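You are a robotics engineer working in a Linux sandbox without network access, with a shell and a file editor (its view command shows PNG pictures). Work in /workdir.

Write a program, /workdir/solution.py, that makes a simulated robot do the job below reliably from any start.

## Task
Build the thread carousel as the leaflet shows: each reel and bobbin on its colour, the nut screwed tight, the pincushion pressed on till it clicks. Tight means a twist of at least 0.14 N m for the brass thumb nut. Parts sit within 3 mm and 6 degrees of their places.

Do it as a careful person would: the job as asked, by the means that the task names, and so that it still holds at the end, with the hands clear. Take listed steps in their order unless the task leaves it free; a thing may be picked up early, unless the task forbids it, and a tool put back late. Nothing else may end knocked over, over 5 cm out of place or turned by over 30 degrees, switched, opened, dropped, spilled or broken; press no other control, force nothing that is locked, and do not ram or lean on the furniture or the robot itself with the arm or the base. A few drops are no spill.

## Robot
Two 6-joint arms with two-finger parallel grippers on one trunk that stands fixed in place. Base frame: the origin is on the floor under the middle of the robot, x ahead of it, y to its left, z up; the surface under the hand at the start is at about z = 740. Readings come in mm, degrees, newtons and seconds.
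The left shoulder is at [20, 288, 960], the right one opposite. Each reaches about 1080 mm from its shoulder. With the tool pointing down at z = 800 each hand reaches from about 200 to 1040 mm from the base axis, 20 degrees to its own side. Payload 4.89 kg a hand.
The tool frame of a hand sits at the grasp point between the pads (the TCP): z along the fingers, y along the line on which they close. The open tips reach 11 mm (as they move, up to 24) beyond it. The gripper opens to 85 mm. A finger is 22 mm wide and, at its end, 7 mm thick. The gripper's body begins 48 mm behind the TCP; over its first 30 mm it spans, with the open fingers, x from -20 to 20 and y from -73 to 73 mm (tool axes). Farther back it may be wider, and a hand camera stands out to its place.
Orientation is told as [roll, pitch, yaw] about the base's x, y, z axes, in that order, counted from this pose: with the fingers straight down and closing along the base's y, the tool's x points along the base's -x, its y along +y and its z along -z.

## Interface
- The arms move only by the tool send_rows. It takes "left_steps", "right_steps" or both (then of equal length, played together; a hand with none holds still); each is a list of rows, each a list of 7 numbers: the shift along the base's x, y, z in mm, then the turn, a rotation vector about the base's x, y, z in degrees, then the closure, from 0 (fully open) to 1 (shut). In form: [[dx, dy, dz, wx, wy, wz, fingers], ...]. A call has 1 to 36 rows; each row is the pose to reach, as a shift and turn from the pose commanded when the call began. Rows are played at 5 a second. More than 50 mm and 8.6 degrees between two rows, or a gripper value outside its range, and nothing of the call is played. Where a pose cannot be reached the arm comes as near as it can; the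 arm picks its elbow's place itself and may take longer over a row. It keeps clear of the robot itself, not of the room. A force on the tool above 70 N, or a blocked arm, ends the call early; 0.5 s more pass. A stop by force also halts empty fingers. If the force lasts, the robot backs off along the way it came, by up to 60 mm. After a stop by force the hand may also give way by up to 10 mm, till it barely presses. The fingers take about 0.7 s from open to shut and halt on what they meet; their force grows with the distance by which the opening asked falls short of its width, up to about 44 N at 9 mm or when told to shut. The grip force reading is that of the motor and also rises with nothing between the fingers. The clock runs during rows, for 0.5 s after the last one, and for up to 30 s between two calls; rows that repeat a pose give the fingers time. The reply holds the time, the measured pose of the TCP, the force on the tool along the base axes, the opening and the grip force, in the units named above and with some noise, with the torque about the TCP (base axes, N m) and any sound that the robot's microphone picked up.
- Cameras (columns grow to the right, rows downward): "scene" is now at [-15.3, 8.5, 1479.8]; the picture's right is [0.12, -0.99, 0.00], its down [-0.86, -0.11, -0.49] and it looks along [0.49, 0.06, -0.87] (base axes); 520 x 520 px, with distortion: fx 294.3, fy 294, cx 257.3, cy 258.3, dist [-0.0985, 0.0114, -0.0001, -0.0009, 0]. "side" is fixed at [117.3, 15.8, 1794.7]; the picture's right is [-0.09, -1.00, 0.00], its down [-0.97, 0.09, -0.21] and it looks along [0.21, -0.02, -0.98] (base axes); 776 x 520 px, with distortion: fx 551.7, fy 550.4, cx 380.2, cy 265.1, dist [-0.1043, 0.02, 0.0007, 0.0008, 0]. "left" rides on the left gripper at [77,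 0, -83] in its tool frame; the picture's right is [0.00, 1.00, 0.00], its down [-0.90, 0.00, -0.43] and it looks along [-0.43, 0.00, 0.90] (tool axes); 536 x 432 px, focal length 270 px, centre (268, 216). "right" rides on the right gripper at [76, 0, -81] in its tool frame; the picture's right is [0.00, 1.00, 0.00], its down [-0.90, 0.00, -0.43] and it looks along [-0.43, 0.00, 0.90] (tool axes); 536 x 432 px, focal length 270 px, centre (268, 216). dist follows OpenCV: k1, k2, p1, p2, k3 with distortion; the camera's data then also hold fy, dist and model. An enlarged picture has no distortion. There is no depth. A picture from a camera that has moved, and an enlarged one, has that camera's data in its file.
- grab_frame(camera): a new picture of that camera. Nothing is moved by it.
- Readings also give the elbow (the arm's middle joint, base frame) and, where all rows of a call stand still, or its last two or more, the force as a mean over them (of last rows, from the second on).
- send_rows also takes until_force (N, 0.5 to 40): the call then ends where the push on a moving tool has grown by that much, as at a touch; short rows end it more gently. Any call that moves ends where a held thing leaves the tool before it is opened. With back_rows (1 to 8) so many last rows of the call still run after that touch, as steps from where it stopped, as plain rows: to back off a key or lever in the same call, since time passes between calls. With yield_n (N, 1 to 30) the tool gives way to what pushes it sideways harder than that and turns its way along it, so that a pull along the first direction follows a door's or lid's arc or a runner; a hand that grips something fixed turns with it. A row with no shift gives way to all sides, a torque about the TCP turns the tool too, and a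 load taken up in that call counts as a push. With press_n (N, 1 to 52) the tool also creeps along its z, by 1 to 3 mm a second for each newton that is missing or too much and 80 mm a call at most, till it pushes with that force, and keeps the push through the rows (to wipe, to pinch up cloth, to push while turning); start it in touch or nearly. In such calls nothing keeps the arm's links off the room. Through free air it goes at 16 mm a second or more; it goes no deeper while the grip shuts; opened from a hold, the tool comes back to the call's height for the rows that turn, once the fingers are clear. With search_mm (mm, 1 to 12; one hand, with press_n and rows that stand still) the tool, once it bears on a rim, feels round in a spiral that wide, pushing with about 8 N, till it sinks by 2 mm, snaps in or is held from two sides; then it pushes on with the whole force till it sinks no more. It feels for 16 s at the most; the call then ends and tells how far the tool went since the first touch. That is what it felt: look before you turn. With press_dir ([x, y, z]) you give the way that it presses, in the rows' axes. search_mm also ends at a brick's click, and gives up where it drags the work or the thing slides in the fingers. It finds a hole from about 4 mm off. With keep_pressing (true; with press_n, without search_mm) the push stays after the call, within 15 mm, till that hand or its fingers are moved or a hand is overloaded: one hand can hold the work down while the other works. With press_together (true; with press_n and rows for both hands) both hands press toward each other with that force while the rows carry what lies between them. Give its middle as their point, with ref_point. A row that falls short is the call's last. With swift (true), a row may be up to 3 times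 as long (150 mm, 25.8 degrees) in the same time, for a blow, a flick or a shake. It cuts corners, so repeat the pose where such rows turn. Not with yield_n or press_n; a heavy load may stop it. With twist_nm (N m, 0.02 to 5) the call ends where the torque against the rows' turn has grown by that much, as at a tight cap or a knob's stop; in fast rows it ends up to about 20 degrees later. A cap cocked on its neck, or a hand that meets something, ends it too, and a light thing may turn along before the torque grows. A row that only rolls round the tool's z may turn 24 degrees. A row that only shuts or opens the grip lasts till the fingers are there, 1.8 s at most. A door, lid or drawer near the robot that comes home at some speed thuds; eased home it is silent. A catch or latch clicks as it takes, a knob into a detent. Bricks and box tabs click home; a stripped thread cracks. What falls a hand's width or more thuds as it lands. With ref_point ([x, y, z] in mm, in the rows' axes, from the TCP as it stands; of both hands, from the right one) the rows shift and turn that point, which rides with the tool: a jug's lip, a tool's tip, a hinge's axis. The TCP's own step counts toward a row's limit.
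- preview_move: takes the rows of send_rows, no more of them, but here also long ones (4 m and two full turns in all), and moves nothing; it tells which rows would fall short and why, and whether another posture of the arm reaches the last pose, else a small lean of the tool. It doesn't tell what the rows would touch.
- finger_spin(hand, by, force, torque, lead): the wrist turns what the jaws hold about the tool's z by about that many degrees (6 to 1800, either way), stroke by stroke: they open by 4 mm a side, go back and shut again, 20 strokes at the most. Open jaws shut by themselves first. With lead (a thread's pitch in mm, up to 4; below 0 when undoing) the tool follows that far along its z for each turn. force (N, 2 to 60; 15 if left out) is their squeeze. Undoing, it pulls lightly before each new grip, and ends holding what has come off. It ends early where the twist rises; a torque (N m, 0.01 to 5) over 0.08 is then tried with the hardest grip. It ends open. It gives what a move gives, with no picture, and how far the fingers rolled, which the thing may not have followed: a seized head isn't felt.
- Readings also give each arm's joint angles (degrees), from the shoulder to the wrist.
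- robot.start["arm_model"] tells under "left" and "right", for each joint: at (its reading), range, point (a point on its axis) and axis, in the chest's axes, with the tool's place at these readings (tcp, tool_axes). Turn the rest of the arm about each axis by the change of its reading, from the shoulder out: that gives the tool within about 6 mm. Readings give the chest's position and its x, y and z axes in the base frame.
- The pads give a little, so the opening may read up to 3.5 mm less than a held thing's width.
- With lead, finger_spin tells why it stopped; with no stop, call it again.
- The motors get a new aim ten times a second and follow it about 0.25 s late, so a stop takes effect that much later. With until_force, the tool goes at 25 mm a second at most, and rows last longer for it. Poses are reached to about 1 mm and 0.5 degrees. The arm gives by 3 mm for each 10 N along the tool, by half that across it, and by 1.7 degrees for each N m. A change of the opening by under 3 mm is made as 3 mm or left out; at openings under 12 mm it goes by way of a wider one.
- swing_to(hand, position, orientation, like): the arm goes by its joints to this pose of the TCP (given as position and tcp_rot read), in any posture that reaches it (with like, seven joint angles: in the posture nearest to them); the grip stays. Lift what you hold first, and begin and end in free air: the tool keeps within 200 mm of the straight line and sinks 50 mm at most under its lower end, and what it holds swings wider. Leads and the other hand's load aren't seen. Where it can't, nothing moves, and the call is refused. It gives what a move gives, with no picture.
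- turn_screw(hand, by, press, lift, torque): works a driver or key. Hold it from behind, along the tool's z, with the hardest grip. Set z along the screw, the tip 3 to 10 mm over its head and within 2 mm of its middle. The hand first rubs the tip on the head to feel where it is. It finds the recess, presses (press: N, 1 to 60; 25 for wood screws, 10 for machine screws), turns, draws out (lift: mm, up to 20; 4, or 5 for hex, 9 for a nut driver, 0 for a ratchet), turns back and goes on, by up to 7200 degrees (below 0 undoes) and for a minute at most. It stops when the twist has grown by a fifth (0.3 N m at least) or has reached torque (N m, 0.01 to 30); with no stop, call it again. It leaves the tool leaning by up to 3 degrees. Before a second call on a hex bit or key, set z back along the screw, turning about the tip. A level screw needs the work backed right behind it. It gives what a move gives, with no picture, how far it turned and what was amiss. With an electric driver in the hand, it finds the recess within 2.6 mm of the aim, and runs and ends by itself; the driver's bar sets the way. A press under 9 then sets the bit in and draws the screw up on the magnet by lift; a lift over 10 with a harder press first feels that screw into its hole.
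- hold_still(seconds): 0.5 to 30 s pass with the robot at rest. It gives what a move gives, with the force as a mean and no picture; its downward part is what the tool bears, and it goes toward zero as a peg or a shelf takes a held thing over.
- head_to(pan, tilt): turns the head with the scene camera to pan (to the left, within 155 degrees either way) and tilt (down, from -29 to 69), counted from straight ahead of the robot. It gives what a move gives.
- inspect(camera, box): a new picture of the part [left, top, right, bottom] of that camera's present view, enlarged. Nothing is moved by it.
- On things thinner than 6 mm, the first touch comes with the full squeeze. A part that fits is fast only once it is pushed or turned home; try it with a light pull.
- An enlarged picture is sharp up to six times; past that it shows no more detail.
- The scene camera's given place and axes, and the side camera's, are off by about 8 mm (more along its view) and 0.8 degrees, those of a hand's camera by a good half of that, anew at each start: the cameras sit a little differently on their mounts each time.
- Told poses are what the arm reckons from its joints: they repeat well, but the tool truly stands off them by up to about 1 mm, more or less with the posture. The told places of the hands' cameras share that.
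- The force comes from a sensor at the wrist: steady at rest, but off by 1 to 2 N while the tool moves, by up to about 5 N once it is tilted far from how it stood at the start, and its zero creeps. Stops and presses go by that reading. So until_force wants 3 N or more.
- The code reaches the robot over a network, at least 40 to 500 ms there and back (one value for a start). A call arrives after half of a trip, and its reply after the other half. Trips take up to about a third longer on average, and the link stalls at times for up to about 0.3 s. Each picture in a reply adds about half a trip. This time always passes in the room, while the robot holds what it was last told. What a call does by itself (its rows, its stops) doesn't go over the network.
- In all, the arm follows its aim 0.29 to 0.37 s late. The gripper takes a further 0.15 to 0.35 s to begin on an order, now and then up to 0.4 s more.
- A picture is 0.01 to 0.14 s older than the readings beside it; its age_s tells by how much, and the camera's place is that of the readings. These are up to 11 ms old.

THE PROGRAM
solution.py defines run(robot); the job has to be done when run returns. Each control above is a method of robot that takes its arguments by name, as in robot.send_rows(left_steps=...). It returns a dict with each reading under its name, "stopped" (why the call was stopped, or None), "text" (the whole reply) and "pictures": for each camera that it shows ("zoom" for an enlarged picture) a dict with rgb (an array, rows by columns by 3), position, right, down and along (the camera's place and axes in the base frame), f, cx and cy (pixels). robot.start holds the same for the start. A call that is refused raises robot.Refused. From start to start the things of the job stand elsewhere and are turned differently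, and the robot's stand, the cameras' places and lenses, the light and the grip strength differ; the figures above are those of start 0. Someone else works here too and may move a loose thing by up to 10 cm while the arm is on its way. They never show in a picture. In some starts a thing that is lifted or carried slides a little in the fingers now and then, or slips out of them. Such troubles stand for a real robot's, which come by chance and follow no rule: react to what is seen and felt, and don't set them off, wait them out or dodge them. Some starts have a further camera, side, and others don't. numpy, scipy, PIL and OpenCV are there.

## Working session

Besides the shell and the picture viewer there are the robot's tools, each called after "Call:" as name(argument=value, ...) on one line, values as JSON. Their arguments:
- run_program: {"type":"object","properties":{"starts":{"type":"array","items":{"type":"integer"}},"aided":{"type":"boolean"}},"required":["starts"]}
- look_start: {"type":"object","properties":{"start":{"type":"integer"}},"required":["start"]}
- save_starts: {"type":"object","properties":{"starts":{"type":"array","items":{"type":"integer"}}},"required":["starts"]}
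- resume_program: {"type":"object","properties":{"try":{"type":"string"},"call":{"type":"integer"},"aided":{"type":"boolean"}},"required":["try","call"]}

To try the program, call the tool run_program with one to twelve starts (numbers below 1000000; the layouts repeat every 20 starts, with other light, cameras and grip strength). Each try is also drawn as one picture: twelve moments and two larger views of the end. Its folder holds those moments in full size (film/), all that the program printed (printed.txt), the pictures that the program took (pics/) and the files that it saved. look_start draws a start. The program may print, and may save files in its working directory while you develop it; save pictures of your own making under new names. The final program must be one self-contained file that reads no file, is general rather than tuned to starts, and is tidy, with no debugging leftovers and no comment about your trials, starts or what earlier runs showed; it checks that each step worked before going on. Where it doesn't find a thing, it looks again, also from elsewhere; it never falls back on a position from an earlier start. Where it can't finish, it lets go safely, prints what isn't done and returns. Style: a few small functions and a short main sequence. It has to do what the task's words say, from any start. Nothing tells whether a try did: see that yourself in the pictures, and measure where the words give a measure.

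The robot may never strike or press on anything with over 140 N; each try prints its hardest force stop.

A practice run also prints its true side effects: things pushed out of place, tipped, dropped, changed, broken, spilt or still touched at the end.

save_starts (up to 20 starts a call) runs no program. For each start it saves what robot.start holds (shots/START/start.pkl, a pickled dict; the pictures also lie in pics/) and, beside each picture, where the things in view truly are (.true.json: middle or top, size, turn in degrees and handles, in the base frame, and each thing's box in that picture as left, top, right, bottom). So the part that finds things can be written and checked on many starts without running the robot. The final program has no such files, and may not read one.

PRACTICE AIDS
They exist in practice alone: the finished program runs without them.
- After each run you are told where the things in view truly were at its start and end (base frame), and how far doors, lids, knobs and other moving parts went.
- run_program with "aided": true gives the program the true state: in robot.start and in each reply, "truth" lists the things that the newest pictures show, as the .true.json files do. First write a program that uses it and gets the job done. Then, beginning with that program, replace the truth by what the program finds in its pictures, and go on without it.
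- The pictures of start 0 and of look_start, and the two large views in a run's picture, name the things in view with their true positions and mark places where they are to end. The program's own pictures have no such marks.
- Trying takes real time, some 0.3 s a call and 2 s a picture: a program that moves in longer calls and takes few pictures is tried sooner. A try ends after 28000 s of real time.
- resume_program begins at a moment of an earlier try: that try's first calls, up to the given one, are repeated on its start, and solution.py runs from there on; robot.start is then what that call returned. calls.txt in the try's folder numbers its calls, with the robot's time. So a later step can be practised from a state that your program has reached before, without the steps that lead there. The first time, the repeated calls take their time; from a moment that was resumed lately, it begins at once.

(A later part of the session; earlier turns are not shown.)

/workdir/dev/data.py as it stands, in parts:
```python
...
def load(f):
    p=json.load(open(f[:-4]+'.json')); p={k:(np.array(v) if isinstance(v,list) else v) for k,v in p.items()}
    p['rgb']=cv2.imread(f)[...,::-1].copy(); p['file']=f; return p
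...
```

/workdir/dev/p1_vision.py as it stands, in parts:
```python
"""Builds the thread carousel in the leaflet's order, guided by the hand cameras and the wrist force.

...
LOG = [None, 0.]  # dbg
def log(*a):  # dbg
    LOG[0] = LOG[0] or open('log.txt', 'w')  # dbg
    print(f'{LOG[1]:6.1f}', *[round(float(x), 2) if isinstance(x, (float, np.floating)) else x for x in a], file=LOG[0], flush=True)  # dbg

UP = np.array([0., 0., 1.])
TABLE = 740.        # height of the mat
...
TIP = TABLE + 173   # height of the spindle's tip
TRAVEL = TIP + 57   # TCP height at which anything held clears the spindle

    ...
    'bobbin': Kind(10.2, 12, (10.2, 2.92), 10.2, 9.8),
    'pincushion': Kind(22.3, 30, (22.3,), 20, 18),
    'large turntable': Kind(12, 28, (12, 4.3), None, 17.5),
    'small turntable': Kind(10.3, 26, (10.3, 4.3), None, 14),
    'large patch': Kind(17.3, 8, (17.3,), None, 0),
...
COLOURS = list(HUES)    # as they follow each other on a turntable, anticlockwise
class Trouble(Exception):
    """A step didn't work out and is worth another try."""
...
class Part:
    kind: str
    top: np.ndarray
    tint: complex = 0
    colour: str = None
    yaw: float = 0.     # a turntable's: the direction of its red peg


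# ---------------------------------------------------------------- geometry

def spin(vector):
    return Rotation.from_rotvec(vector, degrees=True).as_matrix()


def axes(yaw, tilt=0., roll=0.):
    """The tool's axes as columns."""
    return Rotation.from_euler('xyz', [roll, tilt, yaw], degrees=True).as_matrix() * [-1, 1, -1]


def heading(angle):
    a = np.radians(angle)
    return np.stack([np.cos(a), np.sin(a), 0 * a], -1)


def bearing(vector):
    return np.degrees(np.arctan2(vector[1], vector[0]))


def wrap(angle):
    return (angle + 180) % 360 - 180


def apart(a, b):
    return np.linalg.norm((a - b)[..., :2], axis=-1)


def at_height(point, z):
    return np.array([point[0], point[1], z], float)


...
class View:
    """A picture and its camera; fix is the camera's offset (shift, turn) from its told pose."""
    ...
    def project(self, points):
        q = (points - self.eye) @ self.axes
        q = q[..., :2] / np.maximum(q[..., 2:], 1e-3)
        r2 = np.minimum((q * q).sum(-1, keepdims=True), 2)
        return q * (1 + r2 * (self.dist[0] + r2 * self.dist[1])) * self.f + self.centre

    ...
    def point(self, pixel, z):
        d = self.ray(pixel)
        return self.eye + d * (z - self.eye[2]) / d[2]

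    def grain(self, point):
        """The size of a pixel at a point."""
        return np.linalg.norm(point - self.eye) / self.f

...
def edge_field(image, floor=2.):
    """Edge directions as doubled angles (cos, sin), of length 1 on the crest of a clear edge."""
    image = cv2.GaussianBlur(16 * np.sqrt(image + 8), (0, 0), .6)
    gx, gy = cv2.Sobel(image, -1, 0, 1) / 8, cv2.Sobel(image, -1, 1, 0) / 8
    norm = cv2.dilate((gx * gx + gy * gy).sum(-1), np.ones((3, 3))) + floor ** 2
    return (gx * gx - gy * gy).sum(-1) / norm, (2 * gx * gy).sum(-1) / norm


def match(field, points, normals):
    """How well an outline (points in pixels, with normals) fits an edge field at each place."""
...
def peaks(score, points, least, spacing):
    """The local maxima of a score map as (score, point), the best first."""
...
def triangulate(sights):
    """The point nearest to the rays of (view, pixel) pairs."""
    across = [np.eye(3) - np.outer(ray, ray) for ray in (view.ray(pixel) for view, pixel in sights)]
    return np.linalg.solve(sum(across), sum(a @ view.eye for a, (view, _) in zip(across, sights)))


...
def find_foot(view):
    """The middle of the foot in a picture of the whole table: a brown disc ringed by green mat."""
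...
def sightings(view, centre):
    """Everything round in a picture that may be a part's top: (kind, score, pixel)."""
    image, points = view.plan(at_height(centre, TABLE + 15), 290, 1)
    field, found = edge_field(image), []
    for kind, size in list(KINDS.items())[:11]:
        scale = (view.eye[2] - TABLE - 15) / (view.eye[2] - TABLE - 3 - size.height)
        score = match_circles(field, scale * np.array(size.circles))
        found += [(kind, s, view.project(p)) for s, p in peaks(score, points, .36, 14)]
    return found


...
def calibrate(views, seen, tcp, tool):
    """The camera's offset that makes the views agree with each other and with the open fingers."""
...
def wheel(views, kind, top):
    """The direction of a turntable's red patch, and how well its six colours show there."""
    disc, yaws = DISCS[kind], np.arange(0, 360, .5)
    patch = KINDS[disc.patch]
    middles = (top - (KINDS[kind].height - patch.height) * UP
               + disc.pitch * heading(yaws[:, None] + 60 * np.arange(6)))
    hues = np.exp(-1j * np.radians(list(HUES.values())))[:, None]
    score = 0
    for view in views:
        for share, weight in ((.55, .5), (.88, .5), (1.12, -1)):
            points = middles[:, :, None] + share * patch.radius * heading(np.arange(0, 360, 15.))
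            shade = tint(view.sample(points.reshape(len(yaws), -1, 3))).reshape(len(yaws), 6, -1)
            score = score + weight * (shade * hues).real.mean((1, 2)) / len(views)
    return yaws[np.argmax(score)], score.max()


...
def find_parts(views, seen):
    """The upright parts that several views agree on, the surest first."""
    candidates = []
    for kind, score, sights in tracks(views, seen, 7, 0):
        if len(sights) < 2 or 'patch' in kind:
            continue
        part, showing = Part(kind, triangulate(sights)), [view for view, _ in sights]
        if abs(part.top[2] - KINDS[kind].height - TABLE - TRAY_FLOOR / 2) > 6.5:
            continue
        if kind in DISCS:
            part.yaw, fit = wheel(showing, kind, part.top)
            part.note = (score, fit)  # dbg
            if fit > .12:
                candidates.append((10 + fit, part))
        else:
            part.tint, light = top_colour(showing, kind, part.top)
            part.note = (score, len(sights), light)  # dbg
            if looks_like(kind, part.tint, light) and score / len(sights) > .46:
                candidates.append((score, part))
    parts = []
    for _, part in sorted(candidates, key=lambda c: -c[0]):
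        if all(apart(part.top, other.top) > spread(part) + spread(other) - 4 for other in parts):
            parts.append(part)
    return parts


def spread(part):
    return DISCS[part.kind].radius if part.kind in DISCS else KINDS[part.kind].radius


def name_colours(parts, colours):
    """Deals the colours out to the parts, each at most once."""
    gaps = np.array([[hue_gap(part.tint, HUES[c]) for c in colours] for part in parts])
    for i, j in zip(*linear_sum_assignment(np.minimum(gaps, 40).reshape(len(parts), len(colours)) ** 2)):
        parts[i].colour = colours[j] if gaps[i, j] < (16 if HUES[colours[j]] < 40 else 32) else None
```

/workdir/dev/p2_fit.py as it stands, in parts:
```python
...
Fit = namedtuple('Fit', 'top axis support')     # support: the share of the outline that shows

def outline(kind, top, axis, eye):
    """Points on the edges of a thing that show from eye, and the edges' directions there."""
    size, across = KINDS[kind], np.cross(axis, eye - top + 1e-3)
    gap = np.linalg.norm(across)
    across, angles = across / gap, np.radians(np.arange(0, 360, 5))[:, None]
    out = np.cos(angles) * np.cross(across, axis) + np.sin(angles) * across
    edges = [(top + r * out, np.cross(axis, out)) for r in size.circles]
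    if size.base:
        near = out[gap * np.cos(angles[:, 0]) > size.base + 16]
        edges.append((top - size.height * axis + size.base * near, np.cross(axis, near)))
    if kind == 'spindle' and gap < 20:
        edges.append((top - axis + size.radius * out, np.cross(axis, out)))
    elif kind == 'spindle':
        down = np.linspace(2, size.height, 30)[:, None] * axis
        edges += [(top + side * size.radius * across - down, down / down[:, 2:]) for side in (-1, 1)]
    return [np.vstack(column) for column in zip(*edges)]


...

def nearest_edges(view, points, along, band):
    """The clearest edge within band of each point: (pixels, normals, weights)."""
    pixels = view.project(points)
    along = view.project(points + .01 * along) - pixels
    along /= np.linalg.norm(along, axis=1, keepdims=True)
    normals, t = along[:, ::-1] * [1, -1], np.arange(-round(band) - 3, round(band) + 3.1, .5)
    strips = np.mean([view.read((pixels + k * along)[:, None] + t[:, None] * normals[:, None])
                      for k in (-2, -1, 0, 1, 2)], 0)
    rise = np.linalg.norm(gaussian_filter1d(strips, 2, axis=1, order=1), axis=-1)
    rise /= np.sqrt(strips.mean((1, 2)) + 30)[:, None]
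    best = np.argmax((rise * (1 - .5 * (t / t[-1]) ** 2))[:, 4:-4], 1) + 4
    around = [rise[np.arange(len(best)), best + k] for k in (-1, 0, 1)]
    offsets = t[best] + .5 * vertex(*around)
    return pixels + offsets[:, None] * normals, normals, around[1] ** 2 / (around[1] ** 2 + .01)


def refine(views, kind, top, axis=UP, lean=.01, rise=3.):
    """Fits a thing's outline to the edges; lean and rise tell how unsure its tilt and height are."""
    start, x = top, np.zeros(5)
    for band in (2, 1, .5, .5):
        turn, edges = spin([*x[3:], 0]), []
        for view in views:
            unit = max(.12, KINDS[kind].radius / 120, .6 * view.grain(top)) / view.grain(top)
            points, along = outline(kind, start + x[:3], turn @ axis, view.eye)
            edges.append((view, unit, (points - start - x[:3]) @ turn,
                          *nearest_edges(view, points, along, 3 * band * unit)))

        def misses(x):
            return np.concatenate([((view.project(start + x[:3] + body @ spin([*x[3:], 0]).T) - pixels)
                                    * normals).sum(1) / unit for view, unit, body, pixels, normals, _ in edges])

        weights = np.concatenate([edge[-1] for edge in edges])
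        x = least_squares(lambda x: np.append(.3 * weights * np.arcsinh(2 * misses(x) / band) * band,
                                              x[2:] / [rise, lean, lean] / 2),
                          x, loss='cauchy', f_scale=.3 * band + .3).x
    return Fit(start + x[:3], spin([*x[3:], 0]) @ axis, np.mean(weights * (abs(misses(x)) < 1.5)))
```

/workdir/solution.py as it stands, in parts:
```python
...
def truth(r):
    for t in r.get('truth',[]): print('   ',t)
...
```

```bash
cd /workdir/dev; cat e2.py; python3 - <<'E'
import pickle,numpy as np
for i in range(20):
    s=pickle.load(open(f'../shots/{i}/start.pkl','rb'))
    print(i,s['left_position'],s['left_tcp_rot'],s['right_position'],s['right_tcp_rot'],s['head pan, tilt'] if 'head pan, tilt' in s else [k for k in s if 'head' in k],s['pictures']['left']['f'],s['pictures']['left']['rgb'].shape,list(s['pictures']), s['chest position'])
E
```

```text
def pose(target,dist,tilt,yaw):
    R=rot(0,25.5-tilt,yaw)
    along=R@np.array([-.43,0,.903]); cam=np.array(target)-along*dist
    return cam-R@np.array([77,0,-83.]),R
def both(robot,arms,poses):
    D=[(np.array(p)-a.p,Rot.from_matrix(R@a.R.T).as_rotvec(degrees=True)) for a,(p,R) in zip(arms,poses)]
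    n=int(max(max(np.ceil(np.linalg.norm(d)/45),np.ceil(np.linalg.norm(w)/8)) for d,w in D))
    kw={a.side+'_steps':[[float(v) for v in [*(d*min(k,n)/n),*(w*min(k,n)/n),a.g]] for k in range(1,n+2)] for a,(d,w) in zip(arms,D)}
    r=robot.send_rows(**kw)
    for a,(p,R) in zip(arms,poses):
        a.r=r
        e=np.linalg.norm(a.p-p)
        if e>2: print('short',a.side,e,r['stopped'])
def run(robot):
    L,Rr=Arm(robot,'left'),Arm(robot,'right'); A=[L,Rr]
    F=np.array([t for t in robot.start['truth'] if 'foot' in t['name']][0]['centre']); F[2]=740
    both(robot,A,[([*a.p[:2],1100],rot()) for a in A])
    both(robot,A,[([400,s*520,1100],rot()) for s in (1,-1)])
    robot.grab_frame(camera='scene')
    T=[]
    for yaw,tilt,dx in ((0,12,-20),(75,38,0),(0,25.5,60),(-75,38,0)):
        both(robot,A,[pose(F+[dx,y,0],360,tilt,yaw) for y in (260,-290)])
        for a in A: T.append(a.snap().get('truth'))
    pickle.dump(T,open('truth.pkl','wb'))
0 [594.6, 117.5, 1026.6] [-0.1, -0.1, 0.1] [489.4, -367.0, 987.2] [-0.1, 0.1, 0.1] [6.9, 60.6] 270.5 (432, 536, 3) ['scene', 'right', 'left', 'side'] [0.0, -0.0, 960.0]
1 [638.3, 159.3, 1043.1] [0.0, 0.0, 0.0] [550.3, -359.2, 1038.3] [0.1, 0.0, 0.0] [6.8, 68.8] 270.5 (432, 536, 3) ['scene', 'right', 'left', 'side'] [-0.1, 0.0, 960.1]
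2 [642.5, 71.8, 990.9] [0.0, 0.0, 0.0] [619.4, -519.4, 1009.5] [0.0, 0.0, 0.1] [2.0, 59.1] 270.5 (432, 536, 3) ['scene', 'right', 'left', 'side'] [0.0, 0.0, 960.2]
3 [641.8, 145.3, 1057.5] [-0.1, 0.0, 0.0] [517.2, -216.1, 1059.8] [0.0, 0.0, 0.0] [11.4, 57.2] 270.5 (432, 536, 3) ['scene', 'right', 'left', 'side'] [0.1, 0.0, 960.0]
4 [574.2, 250.5, 1059.5] [0.0, 0.0, 0.0] [611.4, -186.5, 1013.0] [0.0, 0.0, 0.0] [10.1, 53.3] 270.5 (432, 536, 3) ['scene', 'right', 'left', 'side'] [0.1, -0.2, 959.9]
5 [677.6, 311.7, 1073.6] [0.0, 0.0, 0.0] [629.9, -337.0, 1029.6] [0.0, 0.0, 0.0] [9.7, 51.5] 270.5 (432, 536, 3) ['scene', 'right', 'left', 'side'] [-0.0, 0.0, 960.1]
6 [519.1, 211.4, 1090.6] [0.0, -0.1, -0.1] [597.6, -358.9, 1050.6] [0.0, 0.0, 0.0] [1.5, 53.3] 270.5 (432, 536, 3) ['scene', 'right', 'left', 'side'] [-0.1, -0.0, 960.1]
7 [536.6, 162.4, 1032.5] [0.0, 0.0, 0.0] [529.6, -184.5, 1085.6] [0.0, 0.0, 0.0] [10.3, 54.5] 270.5 (432, 536, 3) ['scene', 'right', 'left', 'side'] [0.0, -0.0, 960.3]
8 [560.3, -16.2, 1091.4] [0.0, 0.0, 0.0] [446.7, -423.2, 1075.8] [0.0, 0.0, 0.1] [-4.3, 55.7] 270.5 (432, 536, 3) ['scene', 'right', 'left', 'side'] [-0.1, -0.1, 959.9]
9 [690.6, 224.1, 982.7] [0.0, 0.0, 0.0] [589.8, -318.4, 1067.4] [0.0, 0.0, 0.0] [10.4, 60.4] 270.5 (432, 536, 3) ['scene', 'right', 'left', 'side'] [-0.1, 0.1, 960.1]
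10 [528.5, 186.1, 1007.2] [-0.1, 0.1, 0.1] [683.7, -360.5, 1026.7] [-0.2, -0.1, 0.0] [9.3, 42.2] 270.5 (432, 536, 3) ['scene', 'right', 'left', 'side'] [-0.0, -0.0, 960.0]
11 [559.9, 29.9, 1083.4] [0.0, 0.0, 0.0] [507.4, -407.7, 1045.9] [0.0, 0.1, 0.0] [-4.1, 59.8] 270.5 (432, 536, 3) ['scene', 'right', 'left', 'side'] [-0.0, -0.1, 959.9]
12 [608.7, 202.9, 996.5] [0.0, 0.0, 0.0] [671.1, -260.6, 1018.5] [0.0, 0.0, 0.0] [15.3, 60.3] 270.5 (432, 536, 3) ['scene', 'right', 'left', 'side'] [0.1, 0.1, 959.8]
13 [528.5, 185.7, 1091.3] [-0.2, 0.1, 0.0] [568.3, -263.9, 1045.0] [0.0, 0.0, 0.1] [11.7, 49.0] 270.5 (432, 536, 3) ['scene', 'right', 'left', 'side'] [0.0, -0.1, 959.7]
14 [581.5, 232.3, 994.4] [0.0, 0.0, 0.0] [554.7, -288.0, 1033.1] [0.0, 0.0, 0.0] [5.3, 51.9] 270.5 (432, 536, 3) ['scene', 'right', 'left', 'side'] [-0.2, 0.1, 960.1]
15 [534.8, 169.0, 1066.1] [-0.1, -0.2, 0.1] [687.9, -393.7, 1040.3] [0.0, 0.0, 0.0] [6.2, 66.2] 270.5 (432, 536, 3) ['scene', 'right', 'left', 'side'] [0.0, -0.1, 960.1]
16 [540.0, 149.1, 1048.0] [0.0, 0.0, 0.0] [495.5, -348.5, 1027.9] [0.0, 0.0, 0.1] [11.7, 62.1] 270.5 (432, 536, 3) ['scene', 'right', 'left', 'side'] [-0.0, -0.1, 960.0]
17 [557.0, 63.3, 1022.4] [0.0, 0.0, 0.0] [519.9, -559.5, 1046.3] [0.0, 0.0, 0.0] [1.4, 62.8] 270.5 (432, 536, 3) ['scene', 'right', 'left', 'side'] [0.0, -0.1, 960.0]
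18 [557.7, 54.9, 1040.9] [0.0, 0.0, 0.0] [514.9, -386.5, 1018.4] [0.0, 0.0, 0.0] [3.5, 59.7] 270.5 (432, 536, 3) ['scene', 'right', 'left', 'side'] [-0.1, 0.1, 960.1]
19 [656.9, 231.2, 1003.0] [0.0, 0.0, 0.0] [585.3, -216.2, 1021.9] [0.0, -0.1, 0.1] [9.9, 52.6] 270.5 (432, 536, 3) ['scene', 'right', 'left', 'side'] [-0.1, 0.0, 960.2]
```

```bash
cd /workdir/dev; python3 - <<'E'
s=open('p1_vision.py').read()
a=s.index("TRAVEL = "); b=s.index("HUES = ")
s=s[:a]+'''TRAVEL = TIP + 67   # TCP height at which anything held clears the spindle

# depth: how far the fingertips go below the top face; circles: radii of the edges on that face;
# arcs: (radius, depth) of edges lower down. A turntable is known and held by its hub.
Shape = namedtuple('Shape', 'radius height depth circles arcs', defaults=[()])
KINDS = {
    'ring': Shape(15, 10, 8, (15, 4.45), [(15, 10)]),
    'spacer': Shape(11, 40, 12, (11, 4.45), [(11, 40)]),
    'collar': Shape(12, 12, 9.5, (12, 4.45), [(12, 12)]),
    'nut': Shape(15, 14, 10, (14.7, 4.1), [(14.7, 14)]),
    'reel': Shape(14.7, 38, 17, (14.7, 10.8, 3.2), [(14.7, 38)]),
    'bobbin': Shape(10.2, 12, 9.6, (10.2, 2.92), [(10.2, 12)]),
    'pincushion': Shape(22.3, 30, 18, (22.3,), [(20, 30)]),
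    'large turntable': Shape(12, 28, 17.5, (12, 4.3), [(71.5, 20)]),
    'small turntable': Shape(10.3, 26, 14, (10.3, 4.3), [(54, 20)]),
    'large patch': Shape(17.3, 8, 0, (17.3,)),
    'small patch': Shape(13, 6, 0, (13,)),
}
SPINDLE = Shape(4, 14, 0, (3.06,))
FOOT = Shape(71.5, 16, 0, (71.5,))
Disc = namedtuple('Disc', 'radius patch pitch peg')     # pitch: radius of the pegs' circle
DISCS = {'large turntable': Disc(71.5, KINDS['large patch'], 52, 28),
         'small turntable': Disc(54, KINDS['small patch'], 39.3, 11)}
'''+s[b:]
s=s.replace("list(KINDS.items())[:11]","KINDS.items()").replace("patch = KINDS[disc.patch]","patch = disc.patch")
s=s.replace("""    yaw: float = 0.     # a turntable's: the direction of its red peg
""","""    yaw: float = 0.     # a turntable's: the direction of its red peg

    @property
    def shape(self):
        return KINDS[self.kind]

    @property
    def spread(self):
        return DISCS[self.kind].radius if self.kind in DISCS else self.shape.radius

    def patch(self, colour):
        \"\"\"The middle of a turntable's patch of that colour.\"\"\"
        disc = DISCS[self.kind]
        return (self.top - (self.shape.height - disc.patch.height) * UP
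                + disc.pitch * heading(self.yaw + 60 * COLOURS.index(colour)))
""")
s=s.replace("spread(part) + spread(other)","part.spread + other.spread")
a=s.index("def spread(part)"); b=s.index("def name_colours"); s=s[:a]+s[b:]
open('p1_vision.py','w').write(s)

s=open('p2_fit.py').read()
a=s.index("def outline"); b=s.index("def nearest_edges")
s=s[:a]+'''def outline(shape, top, axis, eye):
    """Points on the edges of a thing that show from eye, and the edges' directions there."""
    across = np.cross(axis, eye - top + 1e-3)
    gap, angles = np.linalg.norm(across), np.radians(np.arange(0, 360, 5))[:, None]
    across /= gap
    out = np.cos(angles) * np.cross(across, axis) + np.sin(angles) * across
    edges = [(top + radius * out, np.cross(axis, out)) for radius in shape.circles]
    for radius, depth in shape.arcs:
        shown = out[(gap * np.cos(angles[:, 0]) > radius + 8) | (radius > 2 * shape.radius)]
        edges.append((top - depth * axis + radius * shown, np.cross(axis, shown)))
    if shape is SPINDLE:
        down = np.linspace(2, shape.height, 30)[:, None] * axis
        edges += [(top + side * shape.radius * across - down, down) for side in (-1, 1)]
    return [np.vstack(column) for column in zip(*edges)]


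def spot(view, shape, top, reach, axis=UP):
    """The places within reach of top, on its level, where a thing's outline fits: (score, top)."""
    res = max(shape.radius / 36, view.grain(top))
    edge, along = outline(shape, top, axis, view.eye)
    flat, ahead = ((view.eye - top + (p - view.eye) * (top - view.eye)[2] / (p - view.eye)[:, 2:])[:, :2]
                   for p in (edge, edge + .01 * along))
    image, points = view.plan(top, reach + np.abs(flat).max() + 3 * res, res)
    score = match(edge_field(image), flat / res, (ahead - flat)[:, ::-1] * [1, -1])
    return peaks(score * (apart(points, top) < reach), points, .1, 8 * res)


'''+s[b:]
s=s.replace("def refine(views, kind,","def refine(views, shape,").replace("KINDS[kind].radius / 120","shape.radius / 120").replace("outline(kind, start","outline(shape, start")
s=s.replace("""    return pixels + offsets[:, None] * normals, normals, around[1] ** 2 / (around[1] ** 2 + .01)""",
"""    inside = ((pixels > 3) & (pixels < np.array(view.rgb.shape[1::-1]) - 4)).all(1)
    return pixels + offsets[:, None] * normals, normals, inside * around[1] ** 2 / (around[1] ** 2 + .01)""")
s+='''

def locate(view, shape, top, reach, least=.38, rise=3.):
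    """The top of an upright thing that should stand near top, or None."""
    found = spot(view, shape, top, reach)
    log('   spot', shape.radius, [(round(float(s), 2), p - top) for s, p in found[:2]])  # dbg
    if not found or found[0][0] < least:
        return None
    fit = refine([view], shape, found[0][1], rise=rise)
    log('   fit', fit.top, fit.top - top, fit.support)  # dbg
    return fit.top
'''
open('p2_fit.py','w').write(s)
E
cat > p3_hand.py <<'E'
from p2_fit import *  # dbg


# ---------------------------------------------------------------- the hands

Pose = namedtuple('Pose', 'at yaw tilt')


def shifted(pose, shift):
    return pose._replace(at=pose.at + shift)


def aloft(pose):
    """The pose raised, if need be, to where the hand can go anywhere."""
    return shifted(pose, max(0, TRAVEL + .8 * abs(pose.tilt) - pose.at[2]) * UP)


def fingertips(width):
    """How far the fingertips stand out beyond the TCP at an opening."""
    return np.sqrt(57.15 ** 2 - (width / 2 - 5.8) ** 2) - 32.85


class Hand:
    """An arm with its gripper and camera, and the part that it holds."""

    def __init__(self, robot, side):
        self.robot, self.side, self.sign = robot, side, 1 if side == 'left' else -1
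        self.reading, self.width = robot.start, 85.
        self.fix = None     # the camera's offset from its told pose, once it is known
        self.part = None
        self.hold = None    # the held part's Fit in the tool's axes
        view = View(robot.start['pictures'][side])
        self.mount = self.tool.T @ (view.eye - self.tcp), self.tool.T @ view.axes
        self.f, self.size = view.f, np.array(view.rgb.shape[1::-1])

    def read(self, name):
        return np.array(self.reading[f'{self.side}_{name}'], float)

    @property
    def tcp(self):
        return self.read('position')

    @property
    def tool(self):
        return axes(*self.read('tcp_rot')[::-1])

    @property
    def pose(self):
        return Pose(self.tcp, *self.read('tcp_rot')[:0:-1])

    @property
    def lens(self):
        return self.mount[0] + (0 if self.fix is None else self.mount[1] @ self.fix[:3])

    def posture(self, pose):
        """The arm's heading and the distance from its shoulder to its wrist at a pose."""
        along = axes(pose.yaw, pose.tilt)[:, 2]
        wrist = pose.at - 242 * along - [60, 420 * self.sign, 960]
        turn = bearing(wrist) + self.sign * np.degrees(np.arcsin(134 / max(apart(wrist, 0), 134)))
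        link = np.array([-along[2], along @ heading(turn)])
        return turn, np.linalg.norm([wrist @ heading(turn), wrist[2]] - 100 * link / np.linalg.norm(link))

    def unwound(self, pose):
        """A pose's yaw as the wrist gets there."""
        turn = self.posture(pose)[0]
        return turn + wrap(pose.yaw - turn)

    def reaches(self, pose):
        return all(140 < stretch < 800 and abs(wrap(pose.yaw - turn)) < 155
                   for turn, stretch in map(self.posture, (pose, aloft(pose))))

    def call(self, control, **arguments):
        """Runs one of the robot's controls; tells whether it ran to its end."""
        self.reading = getattr(self.robot, control)(**arguments)
        return not self.reading['stopped']

    def send(self, way, **options):
        """Plays a list of (TCP position, tool axes); tells whether nothing stopped it."""
        for i in range(0, len(way), 21):
            rows = [[*(at - self.tcp), *Rotation.from_matrix(tool @ self.tool.T).as_rotvec(degrees=True),
                     1 - self.width / 85.2] for at, tool in way[i:i + 21]]
            if not self.call('send_rows', **{self.side + '_steps': np.array(rows).tolist()}, **options):
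                return False
        return True

    def move(self, *poses, step=42, **options):
        """Goes straight from pose to pose; tells whether nothing stopped it."""
        way, last = [], self.pose
        for pose in poses:
            a, b = (np.array([*p.at, self.unwound(p), p.tilt]) for p in (last, pose))
            count = max(np.linalg.norm((b - a)[:3]) / step, np.linalg.norm((b - a)[3:]) / 7.5)
            if count > .1 or pose is poses[-1]:
                states = [*np.linspace(a, b, int(count) + 2)[1:], b]
                way += [(state[:3], axes(*state[3:])) for state in states]
            last = pose
        ok = self.send(way, **options)  # dbg
        log('  move', self.side, poses[-1].at, poses[-1].yaw, poses[-1].tilt, 'err', self.tcp - poses[-1].at, wrap(self.read('tcp_rot') - [0, poses[-1].tilt, poses[-1].yaw]), 'F', self.read('contact_force'), 'w', float(self.read('grip_width')), '' if ok else 'STOP')  # dbg
        return ok  # dbg
        return self.send(way, **options)

    def go(self, *poses):
        """Moves through free air."""
        if not self.move(*poses) or np.linalg.norm(self.tcp - poses[-1].at) > 8:
            raise Trouble(f'the {self.side} hand was held up')

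    def travel(self, pose):
        self.go(aloft(self.pose), aloft(pose), pose)

    def feel(self, pose, step=1.5, force=3.5):
        """Goes gently towards a pose; tells whether it got there untouched."""
        return self.move(pose, step=step, until_force=force)

    def grip(self, width):
        self.width = width
        self.send([(self.tcp, self.tool)])

    def park(self):
        self.move(aloft(self.pose), Pose(np.array([430, 540 * self.sign, 1060.]), 0, 0))

    def view(self, point=None, half=None):
        """A picture; given a point, an enlarged one that shows half around it."""
        fix = np.zeros(6) if self.fix is None else self.fix
        if point is None:
            return View(self.robot.grab_frame(camera=self.side)['pictures'][self.side], fix)
        x, y, z = (self.tool.T @ (point - self.tcp) - self.lens) @ self.mount[1]
        extent = self.size / 2 * np.clip(2 * half * self.f / z / self.size[1], 1 / 6, 1)
        middle = np.clip(self.size / 2 + np.array([x, y]) * self.f / z, extent, self.size - extent)
        box = np.concatenate([middle - extent, middle + extent]).round().tolist()
        return View(self.robot.inspect(camera=self.side, box=box)['pictures']['zoom'], fix)

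    def watching(self, point, yaw, tilt=0., distance=None):
        """The pose with the camera straight over a point, or aimed at it from a distance."""
        tool = axes(yaw, tilt)
        if distance:
            return Pose(point - tool @ (self.lens + distance * self.mount[1][:, 2]), yaw, tilt)
        return aloft(Pose(at_height(point - tool @ self.lens, 0), yaw, tilt))

    def placing(self, bottom, yaw):
        """The pose at which the held part stands upright with its lower face's middle at bottom."""
        top, axis, _ = self.hold
        tilt = np.degrees(np.arctan2(axis[0], -axis[2]))
        return Pose(bottom - axes(yaw, tilt) @ (top - self.part.shape.height * axis), yaw, tilt)

    def holding(self):
        return self.part and abs(self.read('grip_width') - 2 * self.part.shape.radius + 1) < 4

    def check_hold(self):
        """Measures how the part sits between the fingers, where it may have slid."""
        if not self.holding():
            raise Trouble(f'the {self.part.kind} is not between the fingers')
        shape, tool = self.part.shape, self.tool
        top, axis = self.tcp + tool @ self.hold.top, tool @ self.hold.axis
        view = self.view(top - axis * shape.height / 3, self.part.spread + 14)
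        for rises, leans in (([0], [0]), (range(-12, 13, 3), range(-30, 31, 6))):
            guesses = [(score, place, leaning) for rise in rises
                       for leaning in (spin(lean * tool[:, 1]) @ axis for lean in leans)
                       for score, place in spot(view, shape, top + rise * UP, 16, leaning)[:1]]
            score, place, leaning = max(guesses, key=lambda guess: guess[0], default=(0, top, axis))
            fit = refine([view], shape, place, leaning, lean=6)
            log('   hold', self.part.kind, score, tool.T @ (fit.top - self.tcp), 'moved', tool.T @ (fit.top - top), np.degrees(tool.T @ (fit.axis - axis)), np.degrees(fit.axis[:2]), fit.support)  # dbg
            if score > .33 and fit.support > .45:
                self.hold = Fit(tool.T @ (fit.top - self.tcp), tool.T @ fit.axis, fit.support)
                return
        raise Trouble(f'the {self.part.kind} sits askew between the fingers')
E
cat > p4_bench.py <<'E'
from p3_hand import *  # dbg


# ---------------------------------------------------------------- the bench

YAWS = np.arange(-180, 180, 10.)
SURVEY = ((0, 13.5, -20), (75, -12.5, 0), (0, 0, 90), (-75, -12.5, 0))     # yaw, tilt, aim ahead


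def solid(top, radius, height):
    """Points on the wall and the top of an upright cylinder."""
    rings = [(radius, depth) for depth in np.arange(0, height, 9)] + [(r, 0) for r in np.arange(0, radius, 8)]
    return np.vstack([top - depth * UP + r * heading(np.linspace(0, 360, int(2 * r) + 2)[1:])
                      for r, depth in rings])


def body(part, held=False):
    """Points on a part; with held, without the place where it is gripped."""
    pieces = [np.zeros((0, 3)) if held else solid(part.top, part.shape.radius, part.shape.height)]
    if part.kind in DISCS:
        disc, patches = DISCS[part.kind], np.array([part.patch(colour) for colour in COLOURS])
        pieces += [solid(patch + disc.peg * UP, 2.2, disc.peg) for patch in patches]
        pieces += [] if held else [solid(patches.mean(0), disc.radius, 1)]
    return np.vstack(pieces)


def gripper(width):
    """One half of the hand as boxes in the tool's axes: (low corners, high corners, rounding)."""
    y, z = width / 2, fingertips(width)
    boxes = np.array([[-11, y, z - 38, 11, y + 7.5, z, 0],
                      [-8, y, z - 38, 8, y + 14, z - 5, 0],
                      [-8, y, z - 38, 8, y + 22, z - 18, 0],
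                      [-20, 9, -48, 20, y + 20, z - 32, 0],
                      [-10, y, -48, 10, 70, z - 45, 0],
                      [-20, -73, -78, 20, 73, -48, 0],
                      [0, 0, -290, 0, 0, -70, 38],
                      [-57, -22, -120, -30, 22, -80, 0],
                      [30, -14, -116, 99, 14, -80, 0]])
    return boxes[:, :3], boxes[:, 3:6], boxes[:, 6]


def clearance(pose, width, points):
    """The least distance between the hand at a pose and some points."""
    local = (points[apart(points, pose.at) < 115 + 3 * abs(pose.tilt)] - pose.at) @ axes(pose.yaw, pose.tilt)
    local[:, 1] = abs(local[:, 1])
    low, high, rounding = gripper(width)
    out = np.maximum(low - local[:, None], local[:, None] - high)
    return np.maximum(out[..., 2], np.where(rounding, np.hypot(out[..., 0], out[..., 1]) - rounding,
                                            np.maximum(out[..., 0], out[..., 1]))).min(initial=99)


class Bench:
    """What is known about the table: the spindle, the loose parts and those that are built in."""

    def __init__(self, robot):
        self.robot = robot
        self.hands = [Hand(robot, side) for side in ('left', 'right')]
        self.tip = None     # the spindle's tip
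        self.home = None    # where the foot stood at first; the trays and the leaflet stand around it
        self.loose, self.built = [], []
        self.bumps = []     # poses at which the hand touched something unseen

    @property
    def level(self):
        """The height up to which the spindle is filled."""
        return TABLE + FOOT.height + sum(part.shape.height for part in self.built if not part.colour)

    def turntable(self):
        """The uppermost turntable on the spindle."""
        return next((part for part in self.built[::-1] if part.kind in DISCS), None)

    def shift_carousel(self, tip):
        for part in self.built:
            part.top = part.top + at_height(tip - self.tip, 0)
        self.tip = at_height(tip, TIP)

    def obstacles(self, taken=None):
        return np.vstack([solid(self.tip, SPINDLE.radius, TIP - self.level),
                          solid(at_height(self.tip, TABLE + FOOT.height), FOOT.radius, 1),
                          *(body(part, part is taken) for part in self.loose + self.built)])

    def leaflet_gap(self, pose, width):
        """How far the hand stays in front of the leaflet, which leans back behind the parts."""
        low, high, rounding = gripper(width)
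        corners = np.vstack([np.where(pick, low, high) * [1, side, 1] for pick in np.ndindex(2, 2, 2)
                             for side in (-1, 1)]) @ axes(pose.yaw, pose.tilt).T + pose.at
        front = max([self.home[0] + 190] + [part.top[0] + part.spread + 8 for part in self.loose])
        gaps = front + .3 * (corners[:, 2] - TABLE) - corners[:, 0] - np.tile(rounding, 16)
        return gaps[(abs(corners[:, 1] - self.home[1]) < 230) & (corners[:, 2] < TABLE + 280)].min(initial=99)

    def choose(self, hand, options, width, taken=None):
        """Of several (cost, poses), the poses that the hand reaches with the most room; or None."""
        points, ranked = self.obstacles(taken), []
        for cost, poses in options:
            if all(map(hand.reaches, poses)):
                room = min(clearance(pose, width, points) for pose in poses)
                cost += .012 * abs(hand.unwound(poses[0]) - hand.unwound(hand.pose))
                cost += sum(20 * np.cos(np.radians(bump.yaw - poses[0].yaw)) ** 8
                            for bump in self.bumps if apart(bump.at, poses[0].at) < 25)
                if room > .5:
                    gap = min(self.leaflet_gap(pose, width) for pose in poses)
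                    ranked.append((cost - min(room, 7) - min(gap, 25) / 2, poses))
                    ranked[-1] += (cost, room, gap)  # dbg
        if ranked: log('   choose', len(ranked), *min(ranked, key=lambda r: r[0])[2:], min(ranked, key=lambda r: r[0])[1][0])  # dbg
        return min(ranked, key=lambda option: option[0])[1] if ranked else None

    def use(self, hand):
        """Parks the other hand if it is in the way."""
        for other in self.hands:
            if other is not hand and other.sign * other.tcp[1] < 530:
                other.park()
        return hand

    def look_down(self, hand, point, half=None):
        """A picture from straight over a point."""
        poses = self.choose(hand, [(abs(tilt), [hand.watching(point, yaw, tilt)])
                                   for yaw in YAWS for tilt in (0, -20)], hand.width)
        if not poses:
            raise Trouble(f'the {hand.side} hand cannot look down on {point[:2].round()}')
        self.use(hand).travel(poses[0])
        return hand.view(point, half) if half else hand.view()

    def survey(self, hand, ahead=0, aside=275):
        """Looks at a stretch of the table from four sides and notes the parts on it."""
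        centre, views = at_height(self.home + [ahead, aside * hand.sign, 0], TABLE), []
        hand.width = 85.2
        for yaw, tilt, aim in SURVEY:
            pose = aloft(hand.watching(centre + [aim, 0, 0], yaw, tilt, 360))
            self.use(hand).move(aloft(hand.pose), pose)
            views.insert(0, hand.view())
        seen = [sightings(view, centre) for view in views]
        if hand.fix is None:
            hand.fix = calibrate(views, seen, hand.tcp, hand.tool)
        found = [part for part in find_parts(views, seen) if apart(part.top, self.tip) > FOOT.radius]
        self.loose = found + [part for part in self.loose if np.abs(part.top - centre).max() > 170
                              and all(apart(part.top, new.top) > 18 for new in found)]
        for kind in ('reel', 'bobbin'):
            done = [part.colour for part in self.built if part.kind == kind]
            name_colours([part for part in self.loose if part.kind == kind],
                         [colour for colour in COLOURS if colour not in done])
        for p in found: log('   part', p.kind, p.colour, p.top, int(np.angle(p.tint, deg=1)), abs(p.tint), p.yaw, np.array(p.note))  # dbg

    def find_carousel(self):
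        """Looks down on the carousel to tell where it stands and how its upper turntable is turned."""
        hand, table = min(self.hands, key=lambda hand: hand.posture(Pose(self.tip, 0, 0))[1]), self.turntable()
        radius = DISCS[table.kind].radius if table else FOOT.radius
        height = table.patch('red')[2] if table else TABLE + FOOT.height
        for _ in range(3):
            view = self.look_down(hand, self.tip)
            found = [top for score, top in spot(view, Shape(radius, 0, 0, [radius]), at_height(self.tip, height), 125)
                     if score > .25 and all(apart(top, part.top) > radius for part in self.loose)]
            log('   carousel', found)  # dbg
            if not found:
                break
            off = apart(found[0], self.tip)
            self.shift_carousel(found[0])
            if off < 35:
                if table:
                    table.yaw = wheel([view], table.kind, table.top)[0]
                return
        raise Trouble('the carousel is not to be seen')

    def get_bearings(self):
        """Finds the foot and the parts, and checks the hands' cameras on them."""
        self.home = find_foot(View(self.robot.start['pictures']['scene']))
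        for hand in self.hands:
            hand.move(Pose(at_height(hand.tcp, 1100), 0, 0))
            hand.park()
        for pan, tilt in ((0, 55), (0, 40), (20, 50), (-20, 50)):
            if self.home is None:
                self.robot.head_to(pan=pan, tilt=tilt)
                self.home = find_foot(View(self.robot.grab_frame(camera='scene')['pictures']['scene']))
        if self.home is None:
            raise Trouble('the foot is not to be seen')
        self.tip = at_height(self.home, TIP)
        for hand in self.hands[::-1]:
            self.survey(hand)
        self.find_carousel()
        self.home = self.tip

    def find(self, kind, colour):
        """A loose part of that kind; if none is known, the hands look for it."""
        left, right = self.hands
        first, second = (right, left) if colour or kind in ('nut', 'pincushion') else (left, right)
        for where in (None, (first,), (first, -90, 40), (second,), (first, -110, 400), (first, 110, 330)):
            if where:
                self.survey(*where)
            for part in self.loose:
                if (part.kind, part.colour) == (kind, colour):
                    return part
        raise Trouble(f'it is not to be seen')
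E
cat > p5_steps.py <<'E'
from p4_bench import *  # dbg


# ---------------------------------------------------------------- picking

def grasp(part, yaw, tilt, shift=0.):
    """The pose that grips a part, with the pads shifted sideways by shift."""
    shape, sin, cos = part.shape, np.sin(np.radians(tilt)), np.cos(np.radians(tilt))
    tips = fingertips(2 * shape.radius)
    at = part.top - axes(yaw, tilt) @ [shift - 12 * sin, 0, tips - 3 * abs(sin)]
    return Pose(at_height(at, part.top[2] - shape.depth + tips * cos + 11 * abs(sin)), yaw, tilt)


def opening(part):
    return 2 * part.shape.radius + 8


def rim_cost(view, part):
    """A function that tells how much edge, such as a tray's rim, lies under the fingers at a grasp."""
    rim = at_height(part.top, TABLE + 13)
    if view is None or part.top[2] - part.shape.depth > rim[2] + 2 or part.kind in DISCS:
        return lambda yaw, shift: 0
    image, points = view.plan(rim, 45, .75)
    edges = np.hypot(*edge_field(image, 5)) * (apart(points, rim) > part.shape.radius + 2)

    def cost(yaw, shift):
        x, y, _ = np.moveaxis((points - rim) @ axes(yaw), -1, 0)
        under = (abs(x + shift) < 12.5) & (abs(abs(y) - part.shape.radius - 7) < 7)
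        return 60 * edges[under].mean()
    return cost


def plan_grasp(bench, hand, part, view=None):
    """The best (yaw, tilt, shift) to grip a part with, or None. What sits low on the spindle is
    taken at a slant, so that the spindle passes by the hand."""
    low = bench.level < TABLE + 40
    tilts = {52: 0, 0: 30, 20: 33} if low else {0: 0, 20: 4, -20: 6}
    rim, options = rim_cost(view, part), {}
    for yaw in YAWS:
        for tilt, cost in tilts.items():
            for shift in (0, -4, 4) if view and tilt == 0 and part.kind not in DISCS else (0,):
                options[yaw, tilt, shift] = cost + abs(shift) / 4 + rim(yaw, shift), [grasp(part, yaw, tilt, shift)]
    best = bench.choose(hand, options.values(), opening(part), part)
    return next((key for key, (_, poses) in options.items() if poses is best), None)


def pick(bench, hand, part):
    """Looks at a part from above and from close by, grips it and lifts it."""
    shape, hand.width = part.shape, opening(part)
    view = bench.look_down(hand, part.top, part.spread + 45)
    top = locate(view, shape, part.top, 12, rise=.3)
    if top is not None:
        part.top = top
        plan = plan_grasp(bench, hand, part, view)
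        if not plan:
            raise Trouble('there is no room to grip it')
        hand.travel(shifted(grasp(part, *plan), (shape.depth + 22) * UP))
        top = locate(hand.view(part.top - shape.height / 3 * UP, part.spread + 14), shape, part.top, 6, rise=1.5)
    if top is None:
        bench.loose.remove(part)
        raise Trouble('it is no longer where it was')
    part.top = top
    pose = grasp(part, *plan)
    if not (hand.feel(shifted(pose, (shape.depth + 3) * UP), 5) and hand.feel(pose, 2.5)):
        if hand.tcp[2] - pose.at[2] > shape.depth - 3:
            bench.bumps.append(pose)
            raise Trouble('the hand touched something on its way down')
        hand.move(shifted(hand.pose, UP))
    hand.grip(2 * shape.radius - 11)
    bench.loose.remove(part)
    hand.part, hand.hold = part, Fit(hand.tool.T @ (part.top - hand.tcp), hand.tool.T @ UP, 1)
    hand.taken = hand.pose
    if hand.holding():
        hand.move(shifted(hand.pose, 12 * UP), step=6)
        hand.go(aloft(hand.pose))
    hand.check_hold()


def let_go(hand):
    """Opens the fingers a little and draws the hand straight up; gives the part that it held."""
    part, hand.part = hand.part, None
    part.top = hand.tcp + hand.tool @ hand.hold.top
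    part.yaw += hand.pose.yaw - hand.taken.yaw
    hand.grip(opening(part))
    hand.move(shifted(hand.pose, (part.shape.depth + 4) * UP), step=8)
    hand.go(aloft(hand.pose))
    return part


def set_down(bench, hand, place, yaw):
    """Stands the held part on the table."""
    hand.travel(hand.placing(at_height(place, TABLE + 55), yaw))
    if hand.feel(hand.placing(at_height(place, TABLE + 12), yaw), 5):
        hand.feel(hand.placing(at_height(place, TABLE - 3), yaw))
    bench.loose.append(let_go(hand))


# ---------------------------------------------------------------- fitting

def find_tip(hand, bench, lookouts):
    """Measures the spindle's tip from two sides."""
    views, sights = [], []
    for pose in lookouts:
        hand.travel(pose)
        views.append(hand.view(bench.tip - 4 * UP, 20))
        found = spot(views[-1], SPINDLE, bench.tip, 10)
        log('   tip', [(round(float(s), 2), p - bench.tip) for s, p in found[:2]])  # dbg
        if not found or found[0][0] < .33:
            raise Trouble('the spindle is no longer where it was')
        sights.append((views[-1], views[-1].project(found[0][1])))
    fit = refine(views, SPINDLE, triangulate(sights))
    log('   tip fit', fit.top, fit.top - bench.tip, fit.support)  # dbg
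    if abs(fit.top[2] - TIP) > 5:
        raise Trouble('the views of the spindle disagree')
    bench.shift_carousel(fit.top)
    return fit.top


def thread(hand, tip, yaw):
    """Brings the held part's hole over the tip of a peg or of the spindle."""
    for _ in range(3):
        hand.go(hand.placing(tip + 12 * UP, yaw))
        hand.check_hold()
        hand.move(hand.placing(tip + 4 * UP, yaw), step=5)
        if hand.feel(hand.placing(tip - 5 * UP, yaw), 1.2, 3):
            return
        log('MISSED')  # dbg
    raise Trouble('its hole does not go over the tip')


def lower(hand, bottom, yaw):
    """Lowers the held part till it rests; tells how far over bottom that is."""
    if hand.feel(hand.placing(bottom + 5 * UP, yaw), 5, 5):
        hand.feel(hand.placing(bottom - 3 * UP, yaw))
    return hand.tcp[2] - hand.placing(bottom, yaw).at[2]


def onto_spindle(bench, hand):
    """Brings the held part over the spindle's tip: gives that tip and the hand's yaw."""
    options = []
    for yaw in YAWS:
        pose = hand.placing(bench.tip + 20 * UP, yaw)
        beside = [shifted(pose, (70 + pose.tilt / 2) * heading(yaw) + side * heading(yaw + 90)) for side in (-60, 60)]
        lowest = shifted(pose, (max(bench.level - TIP, -200 if pose.tilt > 45 else -45) - 20) * UP)
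        options.append((0, [pose, *map(aloft, beside)]) if hand.reaches(lowest) else (0, [lowest]))
    poses = bench.choose(hand, options, opening(hand.part))
    if not poses:
        return None
    tip = find_tip(hand, bench, poses[1:])
    hand.travel(hand.placing(tip + 12 * UP, poses[0].yaw))
    return tip, poses[0].yaw


def stack(bench, hand):
    """Slides the held part down the spindle, as far as the hand can follow it."""
    tip, yaw = onto_spindle(bench, hand)
    thread(hand, tip, yaw)
    seat, points = at_height(tip, bench.level), bench.obstacles()
    points = points[points[:, 2] > bench.level + 3]
    short = next(rise for rise in range(0, 160, 2)
                 if clearance(hand.placing(seat + rise * UP, yaw), opening(hand.part), points) > 3)
    log('   short', short)  # dbg
    if short:
        hand.feel(hand.placing(seat + short * UP, yaw), 4, 5)
    else:
        gap = lower(hand, seat, yaw)
        log('   seated', gap)  # dbg
    part = let_go(hand)
    part.top = seat + part.shape.height * UP
    top = locate(hand.view(part.top, part.spread + 20), part.shape, part.top, 6)
    return part


def peg(bench, hand):
    """Sets the held reel or bobbin on the peg of its colour."""
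    table, colour = bench.turntable(), hand.part.colour
    disc, patch = DISCS[table.kind], table.patch(colour)

    def poses(yaw):
        seat = hand.placing(patch, yaw)
        return [seat, shifted(seat, 48 * UP + 1.3 * max(seat.tilt, 0) * heading(yaw))]

    seat, hover = bench.choose(hand, [(0, poses(yaw)) for yaw in YAWS], opening(hand.part))
    hand.travel(aloft(hover))
    patch = locate(hand.view(patch, 45), disc.patch, patch, 14, rise=.3)
    if patch is None:
        raise Trouble('its peg is no longer where it was')
    hand.go(poses(seat.yaw)[1])
    patch = locate(hand.view(patch, disc.patch.radius + 8), disc.patch, patch, 5, rise=1.5)
    if patch is None:
        raise Trouble('its peg is no longer where it was')
    table.yaw = bearing(patch - bench.tip) - 60 * COLOURS.index(colour)
    thread(hand, patch + disc.peg * UP, seat.yaw)
    gap = lower(hand, patch, seat.yaw)
    log('   seated', gap)  # dbg
    part = let_go(hand)
    top = locate(hand.view(part.top, part.spread + 20), part.shape, part.top, 6)
    return part


STEPS = [('ring', None), ('large turntable', None), *(('reel', colour) for colour in COLOURS),
         ('spacer', None), ('ring', None), ('small turntable', None),
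         *(('bobbin', colour) for colour in COLOURS), ('collar', None), ('nut', None), ('pincushion', None)]


def add(bench, kind, colour):
    part = bench.find(kind, colour)
    hand = bench.hands[int(part.top[1] < bench.home[1])]
    pick(bench, hand, part)
    bench.built.append((peg if colour else stack)(bench, hand))


def run(robot):
    robot = Spy(robot)  # dbg
    bench = Bench(robot)
    if RESUME: restore(bench)  # dbg
    else:  # dbg
      bench.get_bearings()
    for kind, colour in STEPS[len(bench.built):18]:
        save(bench); log('STEP', kind, colour)  # dbg
        add(bench, kind, colour)
    save(bench)  # dbg
    for hand in bench.hands:
        hand.park()
E
cat > dbg.py <<'E'
import base64, re
class Spy:
    def __init__(s, robot):
        s.robot, s.start, s.n = robot, robot.start, RESUME[0] if RESUME else 0
        s.Refused = robot.Refused; s.truth = []
    def __getattr__(s, name):
        def f(**kw):
            r = getattr(s.robot, name)(**kw); s.n += 1
            LOG[1] = r.get('time', LOG[1])
            odd = [l for l in r['text'].split('\n') if not re.match(r'(left|right)_|time|chest|head pan', l) and l.strip() and 'changed by as much' not in l]
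            if name in ('inspect', 'grab_frame'):
                log('   pic', s.n)
                if 'truth' in r: s.truth.append((s.n, r['truth'])); pickle.dump(s.truth, open('truth.pkl', 'wb'))
            elif odd: log('TEXT', s.n, name, odd)
            return r
        return f
def dump(o):
    if isinstance(o, Part): return dict(P=dict(o.__dict__))
    if isinstance(o, Pose): return dict(Q=tuple(o))
    if isinstance(o, Fit): return dict(F=tuple(o))
    if isinstance(o, list): return [dump(x) for x in o]
    return o
def undump(o):
    if isinstance(o, dict) and 'P' in o:
        p = Part(o['P']['kind'], o['P']['top']); p.__dict__.update(o['P']); return p
    if isinstance(o, dict) and 'Q' in o: return Pose(*o['Q'])
    if isinstance(o, dict) and 'F' in o: return Fit(*o['F'])
    if isinstance(o, list): return [undump(x) for x in o]
    return o
def save(bench):
    n = bench.robot.n; log('SAVE', n)
    pickle.dump([{k: dump(v) for k, v in o.__dict__.items() if k not in ('robot', 'hands')} for o in (bench, *bench.hands)], open(f'state_{n}.pkl', 'wb')) if not [h.__dict__.__setitem__('reading', {k: v for k, v in h.reading.items() if k != 'pictures'}) for h in bench.hands] is None else 0
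def restore(bench):
    for o, d in zip((bench, *bench.hands), pickle.loads(base64.b64decode(RESUME[1]))):
        o.__dict__.update({k: undump(v) for k, v in d.items()})
E
cat > build.py <<'E'
"""build.py dev [RUN CALL] | final"""
import sys,re,glob,base64,os
os.chdir('/workdir/dev')
src=''.join(''.join(l for l in open(f) if not re.match(r'from p\d_',l)) for f in sorted(glob.glob('p[0-9]_*.py')))
if sys.argv[1]=='final':
    src=''.join(l for l in src.splitlines(True) if not l.rstrip().endswith('# dbg'))
    src=re.sub(r'\n{4,}','\n\n\n',src)
else:
    res=None
    if len(sys.argv)>3:
        d=glob.glob(f'/workdir/runs/{sys.argv[2]}')[0]
        res=(int(sys.argv[3]),base64.b64encode(open(f'{d}/state_{sys.argv[3]}.pkl','rb').read()).decode())
        src=src.replace("view = View(robot.start['pictures'][side])","view = View(dict(rgb=np.zeros((432,536,3)),f=270.5,cx=268,cy=216,position=[0,0,0],right=[1,0,0],down=[0,1,0],along=[0,0,1]))")
    src+=f'\n\nRESUME = {res!r}\n'+open('dbg.py').read()
    if len(sys.argv)>4: src+=open(sys.argv[4]).read()
compile(src,'s','exec'); open('/workdir/solution.py','w').write(src); print(len(src.splitlines()),'lines')
E
python3 build.py dev
```

```text
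1071 lines
```

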